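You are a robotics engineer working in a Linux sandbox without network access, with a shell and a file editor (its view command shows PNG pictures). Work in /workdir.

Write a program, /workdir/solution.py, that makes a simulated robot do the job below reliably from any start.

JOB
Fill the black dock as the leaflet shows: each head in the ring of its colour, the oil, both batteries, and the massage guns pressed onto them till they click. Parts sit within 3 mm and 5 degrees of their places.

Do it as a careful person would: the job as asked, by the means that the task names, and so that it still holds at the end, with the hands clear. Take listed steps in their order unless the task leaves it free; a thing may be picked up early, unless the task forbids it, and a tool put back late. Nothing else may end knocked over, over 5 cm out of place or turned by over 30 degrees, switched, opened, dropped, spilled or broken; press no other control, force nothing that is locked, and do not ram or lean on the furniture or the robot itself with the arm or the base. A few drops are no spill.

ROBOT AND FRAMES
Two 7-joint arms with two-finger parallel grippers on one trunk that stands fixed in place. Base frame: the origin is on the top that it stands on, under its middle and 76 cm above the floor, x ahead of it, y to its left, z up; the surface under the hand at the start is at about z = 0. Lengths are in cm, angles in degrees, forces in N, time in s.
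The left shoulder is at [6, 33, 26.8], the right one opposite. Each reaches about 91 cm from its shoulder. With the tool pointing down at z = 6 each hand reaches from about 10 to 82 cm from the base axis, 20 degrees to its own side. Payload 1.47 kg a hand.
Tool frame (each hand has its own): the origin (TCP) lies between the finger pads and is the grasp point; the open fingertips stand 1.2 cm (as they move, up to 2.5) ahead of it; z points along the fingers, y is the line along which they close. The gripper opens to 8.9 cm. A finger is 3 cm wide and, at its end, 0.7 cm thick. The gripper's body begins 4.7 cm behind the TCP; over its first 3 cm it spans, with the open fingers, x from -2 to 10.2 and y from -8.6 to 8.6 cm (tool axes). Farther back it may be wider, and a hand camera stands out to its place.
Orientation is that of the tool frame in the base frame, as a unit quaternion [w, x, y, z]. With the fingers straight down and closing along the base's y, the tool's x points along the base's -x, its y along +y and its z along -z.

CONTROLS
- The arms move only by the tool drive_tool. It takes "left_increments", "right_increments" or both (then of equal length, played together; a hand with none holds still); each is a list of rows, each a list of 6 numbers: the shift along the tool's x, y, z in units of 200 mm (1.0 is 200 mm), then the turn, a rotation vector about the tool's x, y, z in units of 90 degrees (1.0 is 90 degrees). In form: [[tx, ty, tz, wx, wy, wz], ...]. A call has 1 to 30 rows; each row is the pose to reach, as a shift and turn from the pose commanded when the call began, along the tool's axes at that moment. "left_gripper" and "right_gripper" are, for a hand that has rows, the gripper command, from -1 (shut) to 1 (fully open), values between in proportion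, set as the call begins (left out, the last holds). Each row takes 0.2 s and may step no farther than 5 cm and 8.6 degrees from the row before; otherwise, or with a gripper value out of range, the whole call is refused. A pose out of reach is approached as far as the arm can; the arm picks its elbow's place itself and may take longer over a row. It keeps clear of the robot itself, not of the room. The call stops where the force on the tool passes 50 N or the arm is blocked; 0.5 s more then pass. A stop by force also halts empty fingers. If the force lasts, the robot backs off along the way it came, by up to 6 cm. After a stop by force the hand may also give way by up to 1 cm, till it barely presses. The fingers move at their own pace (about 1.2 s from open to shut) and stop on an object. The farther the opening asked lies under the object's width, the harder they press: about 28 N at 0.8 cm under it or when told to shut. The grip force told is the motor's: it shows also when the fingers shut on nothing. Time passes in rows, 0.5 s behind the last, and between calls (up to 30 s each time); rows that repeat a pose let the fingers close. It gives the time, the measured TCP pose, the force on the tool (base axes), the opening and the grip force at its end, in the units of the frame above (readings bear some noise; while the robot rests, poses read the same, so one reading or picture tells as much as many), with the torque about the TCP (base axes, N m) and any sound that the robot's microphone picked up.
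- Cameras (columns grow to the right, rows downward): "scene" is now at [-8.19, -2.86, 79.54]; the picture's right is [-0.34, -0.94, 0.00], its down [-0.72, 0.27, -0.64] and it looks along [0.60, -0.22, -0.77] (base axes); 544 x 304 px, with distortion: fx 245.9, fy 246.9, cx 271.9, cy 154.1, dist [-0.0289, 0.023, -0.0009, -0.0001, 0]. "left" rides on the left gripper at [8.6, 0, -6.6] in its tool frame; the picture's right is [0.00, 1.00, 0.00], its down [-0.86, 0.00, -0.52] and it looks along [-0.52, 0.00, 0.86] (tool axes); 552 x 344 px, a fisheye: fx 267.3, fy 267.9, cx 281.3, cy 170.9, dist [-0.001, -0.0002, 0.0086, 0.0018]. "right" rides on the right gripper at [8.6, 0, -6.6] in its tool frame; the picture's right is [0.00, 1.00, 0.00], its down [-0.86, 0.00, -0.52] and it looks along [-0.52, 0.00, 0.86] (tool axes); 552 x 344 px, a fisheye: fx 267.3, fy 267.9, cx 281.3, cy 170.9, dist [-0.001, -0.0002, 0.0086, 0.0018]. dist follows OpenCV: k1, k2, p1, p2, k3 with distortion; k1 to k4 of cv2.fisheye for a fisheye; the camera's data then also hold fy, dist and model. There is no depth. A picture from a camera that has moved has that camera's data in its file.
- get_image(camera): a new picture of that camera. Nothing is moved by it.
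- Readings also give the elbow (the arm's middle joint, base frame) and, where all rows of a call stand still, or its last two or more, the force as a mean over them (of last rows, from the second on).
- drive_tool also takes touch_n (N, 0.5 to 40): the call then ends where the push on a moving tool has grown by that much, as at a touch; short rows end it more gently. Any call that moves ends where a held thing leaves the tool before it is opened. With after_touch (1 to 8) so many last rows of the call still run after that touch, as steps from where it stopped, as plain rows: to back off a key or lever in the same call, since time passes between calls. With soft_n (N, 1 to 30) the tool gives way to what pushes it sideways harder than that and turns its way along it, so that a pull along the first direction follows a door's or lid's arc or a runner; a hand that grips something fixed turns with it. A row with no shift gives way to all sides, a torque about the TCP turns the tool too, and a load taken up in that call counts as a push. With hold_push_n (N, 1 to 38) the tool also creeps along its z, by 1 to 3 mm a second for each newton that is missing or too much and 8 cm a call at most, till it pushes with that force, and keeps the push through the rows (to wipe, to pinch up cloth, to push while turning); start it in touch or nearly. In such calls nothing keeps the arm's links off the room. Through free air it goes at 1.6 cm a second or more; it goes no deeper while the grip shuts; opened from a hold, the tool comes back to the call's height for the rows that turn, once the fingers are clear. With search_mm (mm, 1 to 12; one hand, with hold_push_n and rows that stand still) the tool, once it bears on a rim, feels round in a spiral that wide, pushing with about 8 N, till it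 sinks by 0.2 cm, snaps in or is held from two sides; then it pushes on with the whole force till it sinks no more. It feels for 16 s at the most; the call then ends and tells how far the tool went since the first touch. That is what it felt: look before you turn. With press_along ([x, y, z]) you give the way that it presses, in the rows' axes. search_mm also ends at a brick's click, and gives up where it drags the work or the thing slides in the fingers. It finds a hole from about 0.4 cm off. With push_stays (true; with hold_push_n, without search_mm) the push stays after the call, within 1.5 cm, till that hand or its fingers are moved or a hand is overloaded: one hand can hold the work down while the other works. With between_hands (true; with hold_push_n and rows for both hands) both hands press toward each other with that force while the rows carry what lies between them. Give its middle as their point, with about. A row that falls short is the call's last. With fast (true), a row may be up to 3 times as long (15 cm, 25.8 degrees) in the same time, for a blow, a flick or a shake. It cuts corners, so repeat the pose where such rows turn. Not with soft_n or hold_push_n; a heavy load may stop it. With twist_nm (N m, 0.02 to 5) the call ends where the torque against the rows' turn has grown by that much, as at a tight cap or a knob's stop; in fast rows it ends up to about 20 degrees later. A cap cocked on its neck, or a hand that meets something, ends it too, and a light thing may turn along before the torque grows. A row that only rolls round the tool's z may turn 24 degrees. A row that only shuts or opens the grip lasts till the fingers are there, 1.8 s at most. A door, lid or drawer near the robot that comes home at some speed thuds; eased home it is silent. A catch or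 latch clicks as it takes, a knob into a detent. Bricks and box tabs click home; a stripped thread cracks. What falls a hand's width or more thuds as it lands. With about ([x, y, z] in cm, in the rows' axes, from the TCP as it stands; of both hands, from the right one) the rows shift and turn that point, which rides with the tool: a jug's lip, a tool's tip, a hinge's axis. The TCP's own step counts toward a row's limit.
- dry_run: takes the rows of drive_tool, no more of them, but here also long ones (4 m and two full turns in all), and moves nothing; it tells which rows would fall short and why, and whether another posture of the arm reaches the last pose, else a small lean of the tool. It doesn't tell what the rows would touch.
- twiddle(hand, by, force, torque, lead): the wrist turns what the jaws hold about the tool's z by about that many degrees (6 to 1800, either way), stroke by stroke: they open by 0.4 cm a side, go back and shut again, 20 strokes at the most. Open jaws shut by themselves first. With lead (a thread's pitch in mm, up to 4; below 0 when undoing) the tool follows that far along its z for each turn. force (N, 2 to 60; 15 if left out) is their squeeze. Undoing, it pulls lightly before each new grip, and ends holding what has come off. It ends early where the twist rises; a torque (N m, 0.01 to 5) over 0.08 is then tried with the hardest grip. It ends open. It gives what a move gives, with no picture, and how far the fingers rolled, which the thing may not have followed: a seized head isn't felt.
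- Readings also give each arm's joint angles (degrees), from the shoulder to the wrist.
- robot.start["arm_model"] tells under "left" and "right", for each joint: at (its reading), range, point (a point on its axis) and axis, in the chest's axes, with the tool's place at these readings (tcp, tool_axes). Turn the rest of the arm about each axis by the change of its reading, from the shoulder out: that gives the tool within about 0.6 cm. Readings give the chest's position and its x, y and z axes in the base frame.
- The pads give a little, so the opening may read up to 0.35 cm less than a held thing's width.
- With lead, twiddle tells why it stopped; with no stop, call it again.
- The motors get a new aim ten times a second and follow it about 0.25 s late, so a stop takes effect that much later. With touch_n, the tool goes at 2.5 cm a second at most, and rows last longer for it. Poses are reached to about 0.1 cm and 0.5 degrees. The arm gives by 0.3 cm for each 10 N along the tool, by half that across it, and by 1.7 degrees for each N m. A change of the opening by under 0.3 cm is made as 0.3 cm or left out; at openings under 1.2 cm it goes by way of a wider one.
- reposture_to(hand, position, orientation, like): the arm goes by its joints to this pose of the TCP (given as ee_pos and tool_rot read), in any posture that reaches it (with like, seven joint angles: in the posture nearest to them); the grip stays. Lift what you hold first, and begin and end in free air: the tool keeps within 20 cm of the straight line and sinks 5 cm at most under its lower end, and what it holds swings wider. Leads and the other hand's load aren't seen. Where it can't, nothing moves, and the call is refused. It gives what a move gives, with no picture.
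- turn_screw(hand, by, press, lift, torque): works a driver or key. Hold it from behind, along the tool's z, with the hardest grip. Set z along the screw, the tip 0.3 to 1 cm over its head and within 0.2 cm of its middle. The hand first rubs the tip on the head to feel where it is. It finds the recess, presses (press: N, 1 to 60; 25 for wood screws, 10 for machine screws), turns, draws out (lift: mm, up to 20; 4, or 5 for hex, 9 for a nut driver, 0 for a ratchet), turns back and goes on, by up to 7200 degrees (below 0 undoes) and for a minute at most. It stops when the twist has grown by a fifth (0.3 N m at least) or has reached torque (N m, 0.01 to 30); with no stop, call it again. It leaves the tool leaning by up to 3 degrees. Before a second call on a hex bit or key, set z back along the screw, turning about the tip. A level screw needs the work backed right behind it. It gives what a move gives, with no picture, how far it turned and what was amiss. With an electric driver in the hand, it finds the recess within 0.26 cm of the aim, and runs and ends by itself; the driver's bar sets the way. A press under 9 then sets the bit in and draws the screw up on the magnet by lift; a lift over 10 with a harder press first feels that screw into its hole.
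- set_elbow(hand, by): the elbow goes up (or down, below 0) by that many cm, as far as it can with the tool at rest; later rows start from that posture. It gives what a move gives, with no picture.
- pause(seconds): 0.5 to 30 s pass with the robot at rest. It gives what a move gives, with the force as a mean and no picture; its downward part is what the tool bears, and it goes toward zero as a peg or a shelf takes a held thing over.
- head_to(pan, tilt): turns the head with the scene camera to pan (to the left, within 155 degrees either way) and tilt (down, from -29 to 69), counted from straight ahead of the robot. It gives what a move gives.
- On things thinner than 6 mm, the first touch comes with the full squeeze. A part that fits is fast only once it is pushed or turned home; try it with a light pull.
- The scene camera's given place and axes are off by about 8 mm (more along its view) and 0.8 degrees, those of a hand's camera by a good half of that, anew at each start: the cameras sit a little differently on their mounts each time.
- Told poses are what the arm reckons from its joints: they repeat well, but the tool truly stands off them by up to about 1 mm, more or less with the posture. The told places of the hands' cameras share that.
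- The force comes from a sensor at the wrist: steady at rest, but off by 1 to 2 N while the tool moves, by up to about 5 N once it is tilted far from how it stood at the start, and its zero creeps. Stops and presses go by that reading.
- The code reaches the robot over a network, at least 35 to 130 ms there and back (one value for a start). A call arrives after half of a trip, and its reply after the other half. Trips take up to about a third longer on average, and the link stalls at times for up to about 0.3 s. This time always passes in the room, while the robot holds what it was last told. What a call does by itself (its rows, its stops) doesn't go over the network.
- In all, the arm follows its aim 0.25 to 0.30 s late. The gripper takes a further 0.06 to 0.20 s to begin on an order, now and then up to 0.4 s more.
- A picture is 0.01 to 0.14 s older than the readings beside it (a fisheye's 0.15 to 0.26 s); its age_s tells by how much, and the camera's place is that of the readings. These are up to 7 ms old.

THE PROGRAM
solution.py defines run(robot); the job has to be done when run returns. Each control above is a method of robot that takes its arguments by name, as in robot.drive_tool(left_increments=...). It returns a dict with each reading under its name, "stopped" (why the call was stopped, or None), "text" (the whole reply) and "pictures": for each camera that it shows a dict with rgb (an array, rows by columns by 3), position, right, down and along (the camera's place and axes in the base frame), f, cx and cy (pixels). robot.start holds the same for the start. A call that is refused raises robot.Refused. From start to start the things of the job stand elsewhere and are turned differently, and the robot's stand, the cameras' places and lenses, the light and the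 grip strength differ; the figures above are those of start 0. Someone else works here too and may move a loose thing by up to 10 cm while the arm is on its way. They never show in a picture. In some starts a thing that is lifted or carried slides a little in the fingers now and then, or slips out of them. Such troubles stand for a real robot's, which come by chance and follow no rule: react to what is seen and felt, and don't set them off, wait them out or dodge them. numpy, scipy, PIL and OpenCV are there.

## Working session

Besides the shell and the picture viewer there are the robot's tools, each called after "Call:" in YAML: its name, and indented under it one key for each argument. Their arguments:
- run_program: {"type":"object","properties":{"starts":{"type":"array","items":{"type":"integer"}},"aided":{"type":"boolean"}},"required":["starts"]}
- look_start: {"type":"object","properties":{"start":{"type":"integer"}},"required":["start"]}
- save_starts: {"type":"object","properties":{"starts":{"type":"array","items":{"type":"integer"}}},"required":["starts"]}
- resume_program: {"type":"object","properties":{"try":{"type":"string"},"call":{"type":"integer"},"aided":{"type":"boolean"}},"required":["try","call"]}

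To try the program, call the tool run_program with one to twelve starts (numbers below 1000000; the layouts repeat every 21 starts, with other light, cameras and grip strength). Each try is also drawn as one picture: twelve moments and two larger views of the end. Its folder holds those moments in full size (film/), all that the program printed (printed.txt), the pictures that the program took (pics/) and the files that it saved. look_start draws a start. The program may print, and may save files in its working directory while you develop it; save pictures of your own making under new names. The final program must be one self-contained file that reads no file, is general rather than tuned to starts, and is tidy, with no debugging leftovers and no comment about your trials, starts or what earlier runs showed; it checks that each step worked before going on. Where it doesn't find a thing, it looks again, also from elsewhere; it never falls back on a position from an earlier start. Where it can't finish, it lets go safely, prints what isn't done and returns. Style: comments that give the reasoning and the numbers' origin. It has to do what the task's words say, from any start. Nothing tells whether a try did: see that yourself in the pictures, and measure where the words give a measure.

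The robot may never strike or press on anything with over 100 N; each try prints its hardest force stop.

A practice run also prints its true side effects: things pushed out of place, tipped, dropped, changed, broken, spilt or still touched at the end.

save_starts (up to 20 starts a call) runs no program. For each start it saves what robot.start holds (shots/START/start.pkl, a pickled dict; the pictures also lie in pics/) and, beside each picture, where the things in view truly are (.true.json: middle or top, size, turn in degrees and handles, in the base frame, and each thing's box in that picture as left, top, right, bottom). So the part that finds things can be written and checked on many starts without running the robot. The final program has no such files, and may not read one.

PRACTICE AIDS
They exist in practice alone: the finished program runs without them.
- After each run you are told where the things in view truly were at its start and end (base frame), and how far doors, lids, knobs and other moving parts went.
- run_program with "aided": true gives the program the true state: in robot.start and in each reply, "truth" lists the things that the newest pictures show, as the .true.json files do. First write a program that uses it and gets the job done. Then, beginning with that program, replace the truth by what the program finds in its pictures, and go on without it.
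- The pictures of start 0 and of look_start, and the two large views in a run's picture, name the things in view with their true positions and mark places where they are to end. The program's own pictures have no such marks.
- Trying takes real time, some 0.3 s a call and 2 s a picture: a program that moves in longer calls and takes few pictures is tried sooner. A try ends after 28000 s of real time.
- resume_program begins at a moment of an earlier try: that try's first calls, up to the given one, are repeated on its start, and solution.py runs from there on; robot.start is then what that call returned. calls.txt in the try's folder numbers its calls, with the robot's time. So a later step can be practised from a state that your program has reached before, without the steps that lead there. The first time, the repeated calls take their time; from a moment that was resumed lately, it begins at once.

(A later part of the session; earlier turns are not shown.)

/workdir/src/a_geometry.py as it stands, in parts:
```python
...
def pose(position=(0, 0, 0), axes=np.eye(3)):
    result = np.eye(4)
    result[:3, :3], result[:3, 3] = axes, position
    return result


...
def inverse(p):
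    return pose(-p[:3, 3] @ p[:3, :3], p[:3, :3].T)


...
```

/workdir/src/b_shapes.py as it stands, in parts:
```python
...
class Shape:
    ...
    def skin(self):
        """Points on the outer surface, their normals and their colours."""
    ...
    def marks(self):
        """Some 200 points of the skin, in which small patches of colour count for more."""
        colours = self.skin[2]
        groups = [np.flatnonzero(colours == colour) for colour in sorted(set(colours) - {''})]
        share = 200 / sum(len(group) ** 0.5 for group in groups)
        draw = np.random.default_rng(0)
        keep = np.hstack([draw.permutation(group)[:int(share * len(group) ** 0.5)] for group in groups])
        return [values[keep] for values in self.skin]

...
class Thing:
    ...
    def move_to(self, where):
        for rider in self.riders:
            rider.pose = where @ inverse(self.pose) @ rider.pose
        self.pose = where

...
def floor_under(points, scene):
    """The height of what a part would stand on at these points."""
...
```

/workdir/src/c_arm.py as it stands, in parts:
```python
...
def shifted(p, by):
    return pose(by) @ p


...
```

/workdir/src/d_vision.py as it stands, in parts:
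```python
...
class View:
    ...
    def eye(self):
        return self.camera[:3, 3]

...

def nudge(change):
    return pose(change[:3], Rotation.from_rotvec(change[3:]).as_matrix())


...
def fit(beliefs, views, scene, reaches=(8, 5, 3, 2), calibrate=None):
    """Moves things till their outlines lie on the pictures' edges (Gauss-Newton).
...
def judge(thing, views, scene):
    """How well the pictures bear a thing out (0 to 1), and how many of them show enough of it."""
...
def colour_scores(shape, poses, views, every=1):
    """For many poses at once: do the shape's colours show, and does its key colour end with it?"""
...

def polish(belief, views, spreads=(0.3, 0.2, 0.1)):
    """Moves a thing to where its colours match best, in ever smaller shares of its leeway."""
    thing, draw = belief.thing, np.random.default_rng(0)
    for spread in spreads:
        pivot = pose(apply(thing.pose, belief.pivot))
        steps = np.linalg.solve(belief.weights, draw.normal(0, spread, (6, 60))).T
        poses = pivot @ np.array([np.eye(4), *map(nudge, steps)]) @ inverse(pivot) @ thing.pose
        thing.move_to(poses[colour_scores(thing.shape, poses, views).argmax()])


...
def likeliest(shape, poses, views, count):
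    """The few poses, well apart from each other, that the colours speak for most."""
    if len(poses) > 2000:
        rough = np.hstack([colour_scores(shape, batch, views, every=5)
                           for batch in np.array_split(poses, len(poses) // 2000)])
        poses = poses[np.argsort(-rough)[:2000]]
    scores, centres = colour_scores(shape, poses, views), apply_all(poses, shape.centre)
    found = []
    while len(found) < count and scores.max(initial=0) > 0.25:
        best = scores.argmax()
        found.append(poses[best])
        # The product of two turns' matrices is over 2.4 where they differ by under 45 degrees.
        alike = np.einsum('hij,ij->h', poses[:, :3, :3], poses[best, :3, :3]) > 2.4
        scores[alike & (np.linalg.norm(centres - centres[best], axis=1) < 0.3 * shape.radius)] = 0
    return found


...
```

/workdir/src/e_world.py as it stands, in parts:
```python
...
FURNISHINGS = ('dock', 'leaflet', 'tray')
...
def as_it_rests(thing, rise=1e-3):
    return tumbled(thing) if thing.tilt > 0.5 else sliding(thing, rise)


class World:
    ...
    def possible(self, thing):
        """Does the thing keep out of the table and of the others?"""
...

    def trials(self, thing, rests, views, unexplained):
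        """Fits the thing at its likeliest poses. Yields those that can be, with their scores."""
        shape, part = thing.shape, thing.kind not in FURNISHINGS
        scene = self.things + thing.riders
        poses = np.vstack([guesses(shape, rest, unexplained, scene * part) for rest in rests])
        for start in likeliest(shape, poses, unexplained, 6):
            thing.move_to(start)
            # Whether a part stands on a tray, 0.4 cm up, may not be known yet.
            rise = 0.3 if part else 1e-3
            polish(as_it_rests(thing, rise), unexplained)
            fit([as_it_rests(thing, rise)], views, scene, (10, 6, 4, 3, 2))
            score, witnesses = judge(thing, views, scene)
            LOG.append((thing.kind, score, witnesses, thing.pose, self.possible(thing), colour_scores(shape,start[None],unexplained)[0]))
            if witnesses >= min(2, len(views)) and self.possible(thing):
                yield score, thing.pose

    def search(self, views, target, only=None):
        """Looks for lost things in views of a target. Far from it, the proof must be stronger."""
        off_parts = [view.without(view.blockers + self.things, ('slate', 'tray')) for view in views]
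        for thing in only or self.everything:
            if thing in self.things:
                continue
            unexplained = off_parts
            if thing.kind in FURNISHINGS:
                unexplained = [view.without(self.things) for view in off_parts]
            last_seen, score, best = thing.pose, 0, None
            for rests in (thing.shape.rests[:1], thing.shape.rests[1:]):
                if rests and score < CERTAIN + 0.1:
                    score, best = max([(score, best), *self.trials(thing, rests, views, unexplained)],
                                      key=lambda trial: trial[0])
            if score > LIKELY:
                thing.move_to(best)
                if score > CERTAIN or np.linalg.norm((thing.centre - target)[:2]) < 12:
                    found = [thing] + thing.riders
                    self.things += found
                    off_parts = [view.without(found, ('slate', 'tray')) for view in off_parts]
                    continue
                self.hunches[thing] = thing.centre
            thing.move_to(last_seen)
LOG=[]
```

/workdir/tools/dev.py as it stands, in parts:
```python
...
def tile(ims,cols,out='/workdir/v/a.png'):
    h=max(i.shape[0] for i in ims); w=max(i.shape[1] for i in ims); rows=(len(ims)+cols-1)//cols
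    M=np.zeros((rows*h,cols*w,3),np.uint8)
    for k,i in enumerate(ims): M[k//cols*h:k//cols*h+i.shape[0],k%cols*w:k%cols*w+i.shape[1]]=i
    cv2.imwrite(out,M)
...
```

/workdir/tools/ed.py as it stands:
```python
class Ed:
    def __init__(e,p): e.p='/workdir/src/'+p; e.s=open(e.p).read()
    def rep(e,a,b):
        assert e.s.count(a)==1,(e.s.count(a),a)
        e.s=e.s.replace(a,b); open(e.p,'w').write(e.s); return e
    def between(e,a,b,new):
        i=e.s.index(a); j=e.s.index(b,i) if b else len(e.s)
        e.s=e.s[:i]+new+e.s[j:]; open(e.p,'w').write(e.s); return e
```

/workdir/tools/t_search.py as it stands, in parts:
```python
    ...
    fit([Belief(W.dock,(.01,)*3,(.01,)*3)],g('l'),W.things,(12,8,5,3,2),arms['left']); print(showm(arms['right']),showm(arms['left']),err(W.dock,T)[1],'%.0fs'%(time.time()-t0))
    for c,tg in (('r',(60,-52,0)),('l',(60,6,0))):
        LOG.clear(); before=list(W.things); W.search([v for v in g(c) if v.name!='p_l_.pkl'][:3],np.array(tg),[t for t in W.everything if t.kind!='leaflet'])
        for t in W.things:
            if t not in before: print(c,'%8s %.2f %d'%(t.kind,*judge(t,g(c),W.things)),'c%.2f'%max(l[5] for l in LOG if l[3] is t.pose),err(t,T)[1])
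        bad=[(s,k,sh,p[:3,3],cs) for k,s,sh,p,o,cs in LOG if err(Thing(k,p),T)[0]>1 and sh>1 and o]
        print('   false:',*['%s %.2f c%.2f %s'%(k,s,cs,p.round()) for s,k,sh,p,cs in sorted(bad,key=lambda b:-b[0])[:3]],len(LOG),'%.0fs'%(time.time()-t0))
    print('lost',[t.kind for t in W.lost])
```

```bash
cd /workdir; python - <<'E'
exec(open('tools/ed.py').read())
e=Ed('d_vision.py')
e.rep("scores.max(initial=0) > 0.25","scores.max(initial=0) > 0.12")
e.rep('''        thing.move_to(poses[colour_scores(thing.shape, poses, views).argmax()])
''','''        scores = colour_scores(thing.shape, poses, views)
        thing.move_to(poses[scores.argmax()])
    return scores.max()
''')
e.rep('''ever smaller shares of its leeway."""''','''ever smaller shares of its leeway.

    Returns the colours' score.
    """''')
e.rep('''def nudge(change):
    return pose(change[:3], Rotation.from_rotvec(change[3:]).as_matrix())
''','''def nudge(changes):
    """The pose of a shift and a rotation vector; also for many at once."""
    poses = np.tile(np.eye(4), (*changes.shape[:-1], 1, 1))
    poses[..., :3, 3] = changes[..., :3]
    poses[..., :3, :3] = Rotation.from_rotvec(changes[..., 3:]).as_matrix()
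    return poses
''')
e.rep("pivot @ np.array([np.eye(4), *map(nudge, steps)]) @ inverse(pivot)","pivot @ nudge(np.vstack([np.zeros(6), steps])) @ inverse(pivot)")
e.rep("def polish(belief, views, spreads=(0.3, 0.2, 0.1))","def polish(belief, views, spreads=(0.3, 0.2, 0.12, 0.07))")
e=Ed('e_world.py')
e.between("        for start in likeliest(","            if witnesses >=",'''        starts = []
        for start in likeliest(shape, poses, unexplained, 12):
            thing.move_to(start)
            starts.append((polish(as_it_rests(thing, 0.4), unexplained), thing.pose))
        for colours, start in sorted(starts, key=lambda start: -start[0])[:4]:
            if colours < 0.25:
                break
            thing.move_to(start)
            fit([as_it_rests(thing, 0.4)], views, scene, (10, 6, 4, 3, 2))
            score, witnesses = judge(thing, views, scene)
            LOG.append((thing.kind, score, witnesses, thing.pose, self.possible(thing), colours))
''')
e.rep('''    def trials(self''','''    def ground(self):
        """Sets standing things exactly on what they stand on, which pins them in a single view."""
        for thing in self.things:
            floor = 0 if thing.kind in FURNISHINGS else floor_under(thing.pose[None, :3, 3], self.things)[0]
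            if thing.tilt < 0.5 and (abs(floor - thing.pose[2, 3]) < 0.6 or thing.kind in FURNISHINGS):
                thing.move_to(shifted(thing.pose, Z * (floor - thing.pose[2, 3])))

    def trials(self''')
e.rep('''            thing.move_to(last_seen)
''','''            thing.move_to(last_seen)
        self.ground()
''')
E
sed -i "s/    for c,tg in (('r',(60,-52,0)),('l',(60,6,0))):/&\n        G=[v for v in g(c) if v.name!='p_l_.pkl'][:3]/; s/W.search(\[v for v in g(c) if v.name!='p_l_.pkl'\]\[:3\],/W.search(G,/; s/^        for t in W.things:/        new=[t for t in W.things if t not in before]; fit([Belief(W.dock,(.03,.03,.001),(.001,.001,.2))]+[as_it_rests(t) for t in new],G+g('d')[:3]*(c=='r'),W.things,(5,3,2),G[0].arm); print(showm(G[0].arm))\n&/; s/judge(t,g(c),W.things)/judge(t,G,W.things)/; s/max(l\[5\] for l in LOG if l\[3\] is t.pose)/max(l[5] for l in LOG if l[0]==t.kind and gap(l[3],t.pose)[0]<1)/" tools/t_search.py
export OMP_NUM_THREADS=1; python tools/t_search.py 0 3 > v/o1.txt 2>&1 & python tools/t_search.py 3 6 > v/o2.txt 2>&1; wait; cat v/o1.txt v/o2.txt | sed 's/ t0\/0//' | cut -c1-150
```

```text
/workdir/runs/014_start20
[0.02 0.43 0.09] [0. 0. 0.]
[0.03 0.5  0.08] [ 0.16 -0.04  0.26] [-0.06  0.32  0.26] [-0.1   0.75 -0.56] [-0.14  0.06 -0.  ] y0 2s
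[0.01 0.5  0.08] [0.16 0.02 0.18]
r      oil 0.80 3 c0.57 [-0.08  0.05  0.  ] y0
r  battery 0.74 3 c0.56 [-0.06  0.07 -0.05] y-0
r      gun 0.79 3 c0.83 [-0.06  0.   -0.05] y-0
r   bullet 0.91 3 c0.69 [-0.04  0.1   0.  ] y0
r    wedge 0.77 3 c0.65 [-0.04  0.12  0.  ] y1
r  cushion 0.83 3 c0.66 [-0.06  0.13 -0.  ] y0
r     tray 0.72 3 c0.80 [-0.17  0.01 -0.  ] y0
   false: tray 0.38 c0.67 [ 62. -54.  -0.] gun 0.37 c0.74 [ 58. -47.   0.] ball 0.31 c0.63 [ 37. -71.   1.] 52 17s
[0.1  0.29 0.13] [-0.17  0.59 -0.61]
l     ball 0.99 3 c0.66 [-0.14 -0.07 -0.05] y0
l     flat 0.82 3 c0.70 [-0.14 -0.15 -0.  ] y0
l     fork 0.90 3 c0.68 [-0.2  -0.11  0.05] y-1
l     tray 0.72 3 c0.80 [-0.28 -0.16  0.  ] y-0
   false: gun 0.36 c0.82 [58.  6.  0.] tray 0.21 c0.65 [61. 14. -1.] gun 0.19 c0.77 [59.  9. -0.] 32 26s
lost ['leaflet', 'battery', 'gun']
/workdir/runs/014_start23
[ 0.03 -0.49 -0.34] [0. 0. 0.]
[ 0.14 -0.51 -0.36] [-0.04 -0.23  0.08] [-0.49  0.6  -0.21] [-0.19  0.14 -0.11] [ 0.   -0.09  0.  ] y-0 1s
[ 0.18 -0.46 -0.33] [ 0.06 -0.3  -0.06]
r      oil 0.69 3 c0.55 [ 0.06 -0.09  0.  ] y0
r  battery 0.62 3 c0.55 [ 0.03 -0.1  -0.05] y-1
r      gun 0.75 3 c0.83 [ 0.04 -0.11 -0.05] y-0
r   bullet 0.89 3 c0.68 [ 0.02 -0.06  0.  ] y0
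r    wedge 0.84 3 c0.64 [ 0.02 -0.08 -0.  ] y-1
r  cushion 0.81 3 c0.68 [ 0.06 -0.09 -0.  ] y-0
r     tray 0.79 3 c0.82 [-0.16 -0.2   0.  ] y-0
   false: tray 0.36 c0.67 [ 61. -56.  -0.] ball 0.23 c0.66 [ 40. -74.   0.] ball 0.22 c0.65 [ 40. -74.   1.] 66 18s
[-0.49  0.47 -0.35] [-0.47  0.13 -0.06]
l  battery 0.70 3 c0.62 [ 0.02 -0.23 -0.05] y0
l      gun 0.83 3 c0.94 [ 0.01 -0.22 -0.08] y-6 t92/91
l     ball 1.00 3 c0.63 [ 0.03 -0.18 -0.05] y-0
l     flat 0.82 3 c0.71 [-0.03 -0.28 -0.  ] y-0
l     fork 0.92 3 c0.70 [-0.04 -0.21  0.05] y-0
l     tray 0.84 3 c0.75 [-0.12 -0.28  0.  ] y0
   false: tray 0.46 c0.73 [60. 11. -0.] tray 0.28 c0.66 [59. 19. -0.] gun 0.14 c0.73 [59.  5. -0.] 28 27s
lost ['leaflet']
/workdir/runs/014_start26
[0.39 0.09 0.22] [0. 0. 0.]
[ 0.34 -0.22  0.23] [-0.71  0.12  0.49] [-0.31  0.15  0.01] [-0.16  0.31  0.46] [0.11 0.06 0.  ] y-1 1s
[ 0.36 -0.15  0.2 ] [-0.53  0.06  0.04]
r      oil 0.72 3 c0.44 [ 0.11  0.02 -0.  ] y0
r      gun 0.79 3 c0.86 [ 0.09 -0.08 -0.05] y-0
r   bullet 0.92 3 c0.72 [0.08 0.07 0.  ] y-0
r    wedge 0.75 3 c0.65 [ 0.1  -0.03 -0.  ] y0
r  cushion 0.80 3 c0.61 [ 0.15  0.04 -0.  ] y-0
r     tray 0.71 3 c0.85 [ 0.01 -0.   -0.  ] y-0
   false: gun 0.33 c0.76 [ 57. -54.   0.] gun 0.31 c0.74 [ 58. -57.   0.] ball 0.29 c0.72 [ 40. -80.   1.] 73 21s
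[-0.04  0.46 -0.38] [ 0.16 -0.28  0.23]
l  battery 0.69 2 c0.59 [-0.03  0.1  -0.05] y0
l      gun 0.83 2 c0.86 [-0.15 -0.01 -0.05] y0
l     ball 0.88 2 c0.68 [-0.01  0.02 -0.05] y0
l     flat 0.96 2 c0.63 [-0.04  0.1  -0.  ] y0
l     fork 0.77 2 c0.69 [0.02 0.05 0.05] y-0
l     tray 0.92 2 c0.87 [-0.05  0.11 -0.  ] y0
   false: tray 0.41 c0.72 [63.  9. -1.] tray 0.31 c0.65 [62. 15. -1.] gun 0.31 c0.79 [60. -1.  0.] 32 26s
lost ['leaflet', 'battery']
/workdir/runs/014_start35
[-0.22 -0.04 -1.12] [0. 0. 0.]
[-0.28  0.1  -1.13] [0.3  0.11 0.23] [ 0.76  0.09 -0.56] [0.17 0.24 0.82] [-0.03 -0.02  0.  ] y0 1s
[-0.33  0.09 -1.12] [0.28 0.2  0.32]
r      oil 0.85 3 c0.56 [-0.05  0.03 -0.  ] y0
r  battery 0.74 3 c0.57 [-0.02  0.03 -0.05] y0
r      gun 0.81 3 c0.81 [-0.03 -0.04 -0.05] y0
r   bullet 0.93 3 c0.68 [-0.05  0.03  0.  ] y0
r    wedge 0.81 3 c0.66 [-0.04  0.02 -0.  ] y2
r  cushion 0.80 3 c0.68 [-0.02  0.05 -0.  ] y-0
r     tray 0.72 3 c0.87 [-0.13 -0.07 -0.  ] y0
   false: tray 0.45 c0.66 [ 66. -50.  -0.] fork 0.32 c0.32 [ 54. -28.   3.] tray 0.29 c0.63 [ 61. -55.  -2.] 60 18s
[ 0.84 -0.04 -0.78] [-0.07  0.12  0.86]
l  battery 0.68 3 c0.64 [ 0.16  0.15 -0.05] y0
l      gun 0.79 3 c0.94 [0.03 0.03 0.05] y4 t86/85
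l     ball 1.00 3 c0.66 [ 0.04 -0.12 -0.05] y0
l     flat 0.88 3 c0.69 [ 0.18 -0.06 -0.  ] y0
l     fork 0.88 3 c0.69 [ 0.18 -0.08  0.05] y-1
l     tray 0.83 3 c0.78 [ 0.12 -0.01 -0.  ] y-0
   false: tray 0.44 c0.71 [60. 11.  0.] tray 0.24 c0.66 [60. 18.  0.] gun 0.15 c0.72 [56.  4.  0.] 28 26s
lost ['leaflet']
/workdir/runs/014_start39
[-0.35 -0.24  0.03] [0. 0. 0.]
[-0.26 -0.13  0.02] [ 0.25 -0.2   0.16] [ 0.37  0.49 -0.78] [-0.22 -0.25  0.01] [ 0.05 -0.05  0.  ] y-1 1s
[-0.31 -0.05  0.  ] [ 0.43 -0.11 -0.08]
r      oil 0.72 3 c0.48 [ 0.05 -0.04 -0.  ] y-0
r  battery 0.70 3 c0.57 [-0.02 -0.08 -0.05] y-0
r      gun 0.82 3 c0.88 [ 0.11 -0.06 -0.05] y-0
r   bullet 0.93 3 c0.69 [ 0.06 -0.03  0.  ] y-0
r    wedge 0.73 3 c0.65 [ 0.02 -0.08 -0.  ] y-1
r  cushion 0.82 3 c0.67 [ 0.07 -0.03 -0.  ] y-0
r     tray 0.57 3 c0.86 [-0.11 -0.1  -0.  ] y-0
   false: tray 0.43 c0.68 [ 60. -53.  -0.] gun 0.34 c0.67 [ 53. -44.   0.] ball 0.31 c0.61 [ 37. -74.   0.] 68 18s
[ 0.38  0.43 -0.81] [-0.27 -0.28 -0.  ]
l      gun 0.79 3 c0.82 [ 0.16  0.11 -0.05] y-0
l     ball 0.98 3 c0.66 [ 0.23  0.01 -0.05] y-0
l     flat 0.82 3 c0.68 [ 0.29  0.12 -0.  ] y-0
l     fork 0.81 3 c0.66 [0.26 0.07 0.05] y-0
l     tray 0.87 3 c0.78 [ 0.22  0.14 -0.  ] y-0
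   false: gun 0.41 c0.82 [57.  5.  1.] tray 0.40 c0.70 [61. 13. -0.] gun 0.26 c0.78 [58.  7.  1.] 28 26s
lost ['leaflet', 'battery']
/workdir/runs/014_start7
[-0.21  0.16 -0.43] [0. 0. 0.]
[-0.2  -0.08 -0.42] [-0.54 -0.01 -0.05] [0.01 0.23 0.38] [0.03 0.07 0.01] [0.04 0.04 0.01] y-0 1s
[-0.21 -0.01 -0.46] [-0.38  0.01  0.01]
r      oil 0.68 3 c0.48 [ 0.05 -0.02  0.  ] y0
r  battery 0.68 3 c0.54 [ 0.14 -0.05 -0.05] y-0
r      gun 0.79 3 c0.83 [ 0.04 -0.1  -0.05] y-1
r   bullet 0.94 3 c0.69 [ 0.13 -0.06  0.  ] y-0
r    wedge 0.86 3 c0.64 [ 0.14 -0.03 -0.  ] y0
r  cushion 0.80 3 c0.67 [ 0.09  0.03 -0.  ] y0
r     tray 0.75 3 c0.80 [ 0.06 -0.02 -0.  ] y-0
   false: tray 0.42 c0.74 [ 62. -45.  -0.] tray 0.37 c0.67 [ 63. -55.  -0.] tray 0.24 c0.37 [ 27. -50.   0.] 68 19s
[-0.04  0.19  0.33] [-0.    0.11  0.04]
l      gun 0.81 3 c0.82 [ 0.1   0.12 -0.05] y-0
l     ball 1.00 3 c0.66 [ 0.12  0.02 -0.05] y-0
l     flat 0.87 3 c0.70 [ 0.15  0.02 -0.  ] y-0
l     fork 0.90 3 c0.70 [0.05 0.04 0.05] y0
l     tray 0.85 3 c0.81 [ 0.13 -0.07  0.  ] y0
   false: gun 0.36 c0.81 [58.  5.  1.] gun 0.36 c0.79 [58.  5.  1.] gun 0.18 c0.77 [60.  8.  0.] 28 26s
lost ['leaflet', 'battery']
```

```bash
cd /workdir; python - <<'E'
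exec(open('tools/ed.py').read())
e=Ed('b_shapes.py')
e.between('''        """Some 200 points of the skin''','''        draw = np.random''','''        """Some 200 points of the skin. Small patches and the key colour count for more."""
        colours = self.skin[2]
        groups = [np.flatnonzero(colours == colour) for colour in sorted(set(colours) - {''})]
        shares = np.array([len(group) ** 0.5 for group in groups])
        key = sorted(set(colours) - {''}).index(self.key)
        shares[key] = max(shares[key], 0.4 * shares.sum())
''')
e.rep("keep = np.hstack([draw.permutation(group)[:int(share * len(group) ** 0.5)] for group in groups])","""keep = np.hstack([draw.permutation(group)[:int(200 * share / shares.sum())]
                          for group, share in zip(groups, shares)])""")
E
sed -i "s/^    print('lost'/        if len(sys.argv)>3: print(*['%.2f %d %s %s c%.2f'%(s,sh,err(Thing(k,p),T)[1],o,cs) for k,s,sh,p,o,cs in LOG if k==sys.argv[3]],sep='\\\\n')\n&/" tools/t_search.py
export OMP_NUM_THREADS=1; python tools/t_search.py 0 1 battery > v/o1.txt 2>&1 & python tools/t_search.py 2 3 battery > v/o2.txt 2>&1; wait; cat v/o1.txt v/o2.txt | sed 's/ t0\/0//' | cut -c1-150 | grep -v -e '^r ' -e '^\['
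```

```text
/workdir/runs/014_start20
   false: tray 0.38 c0.67 [ 62. -54.  -0.] gun 0.38 c0.73 [ 58. -47.   0.] gun 0.38 c0.75 [ 58. -47.   0.] 52 16s
0.61 3 [-0.08  0.08 -0.06] y-0 True c0.56
0.61 3 [-0.08  0.08 -0.06] y-0 True c0.56
0.61 3 [-0.08  0.08 -0.06] y-0 True c0.54
0.24 3 [-0.33 -0.19 -0.06] y-88 True c0.50
0.11 3 [-1.09 -0.59 -4.17] y-75 t76/0 False c0.45
0.13 3 [-0.77 -0.41 -2.26] y-29 t41/0 False c0.45
0.09 3 [-0.41 -0.01 -1.22] y66 t48/0 False c0.39
0.14 3 [-1.03 -1.66 -3.21] y22 t66/0 False c0.39
0.06 3 [-1.78  9.09 -2.92] y11 t106/0 False c0.33
0.06 3 [-1.66  9.38 -3.35] y16 t109/0 False c0.32
0.04 3 [-1.17  9.19 -2.49] y17 t93/0 False c0.31
0.04 3 [-0.7  11.05 -2.67] y-31 t99/0 False c0.30
l      gun 0.82 3 c0.82 [-0.14  0.03 -0.05] y-1
l     ball 1.00 3 c0.66 [-0.13 -0.08 -0.05] y0
l     flat 0.82 3 c0.70 [-0.12 -0.15 -0.  ] y-0
l     fork 0.91 3 c0.68 [-0.18 -0.11  0.05] y-1
l     tray 0.80 3 c0.80 [-0.26 -0.16  0.  ] y-0
   false: tray 0.47 c0.65 [62.  4. -0.] gun 0.36 c0.85 [58.  6.  0.] tray 0.25 c0.60 [61.  4. -1.] 28 23s
0.16 3 [-0.08  0.04  0.09] y-80 True c0.51
0.17 3 [-0.04  0.    0.18] y-83 True c0.49
0.13 3 [-0.21  0.35 -0.64] y83 True c0.49
0.17 3 [-0.17  0.11 -0.34] y68 True c0.49
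0.09 3 [-0.12 -0.74  0.92] y-87 t99/0 True c0.42
0.08 3 [-0.15 -0.12  0.11] y87 t97/0 True c0.40
0.10 3 [-0.17 -0.37  0.82] y-79 t77/0 True c0.38
0.09 3 [-0.86  1.58 -2.02] y33 t96/0 True c0.37
lost ['leaflet', 'battery']
/workdir/runs/014_start26
   false: gun 0.36 c0.79 [ 57. -54.   0.] ball 0.29 c0.72 [ 40. -80.   1.] ball 0.26 c0.70 [ 39. -81.   0.] 73 21s
0.54 3 [ 0.02  0.09 -0.03] y-1 True c0.50
0.53 3 [ 0.02  0.09 -0.03] y-1 True c0.49
0.53 3 [ 0.02  0.09 -0.03] y-1 True c0.49
0.54 3 [ 0.02  0.09 -0.03] y-1 True c0.49
0.11 3 [-0.88 -1.07 -4.06] y-41 t63/0 False c0.41
0.09 3 [-0.74 -0.78 -3.72] y-37 t78/0 False c0.40
0.05 3 [-2.26 11.59  0.67] y-35 t114/0 True c0.37
0.07 3 [ 0.04 -0.72 -0.36] y36 t86/0 True c0.37
0.54 3 [ 0.02  0.09 -0.03] y-1 True c0.50
0.53 3 [ 0.02  0.09 -0.03] y-1 True c0.49
0.53 3 [ 0.02  0.09 -0.03] y-1 True c0.49
0.54 3 [ 0.02  0.09 -0.03] y-1 True c0.49
0.11 3 [-0.88 -1.07 -4.06] y-41 t63/0 False c0.41
0.09 3 [-0.74 -0.78 -3.72] y-37 t78/0 False c0.40
0.05 3 [-2.26 11.59  0.67] y-35 t114/0 True c0.37
0.07 3 [ 0.04 -0.72 -0.36] y36 t86/0 True c0.37
l  battery 0.69 2 c0.59 [-0.03  0.1  -0.05] y0
l      gun 0.83 2 c0.85 [-0.15 -0.01 -0.05] y0
l     ball 0.88 2 c0.68 [-0.01  0.02 -0.05] y0
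l     flat 0.96 2 c0.63 [-0.04  0.1  -0.  ] y0
l     fork 0.77 2 c0.69 [0.02 0.05 0.05] y-0
l     tray 0.92 2 c0.87 [-0.05  0.11 -0.  ] y0
   false: tray 0.41 c0.72 [63.  9. -1.] tray 0.31 c0.65 [62. 15. -1.] gun 0.31 c0.78 [60. -1.  0.] 32 26s
0.71 2 [ 0.09  0.09 -0.38] y1 True c0.59
0.71 2 [ 0.09  0.09 -0.38] y1 True c0.59
0.72 2 [ 0.09  0.08 -0.37] y1 True c0.58
0.42 2 [-0.12  0.34 -0.37] y88 True c0.50
0.13 2 [ -0.13 -10.91   0.19] y-7 True c0.42
0.12 2 [ -0.15 -10.91   0.2 ] y-8 True c0.42
0.12 2 [ -0.15 -10.91   0.18] y-8 True c0.41
0.21 2 [ -0.07 -10.21   0.93] y88 True c0.41
0.08 2 [ -2.38 -15.24  -1.84] y41 t86/0 True c0.46
0.13 2 [ -0.67 -14.72   0.16] y72 t81/0 True c0.46
0.16 2 [  0.11 -13.74   1.97] y77 t83/0 True c0.46
0.08 2 [ -2.38 -15.21  -1.81] y41 t86/0 True c0.46
lost ['leaflet', 'battery']
```

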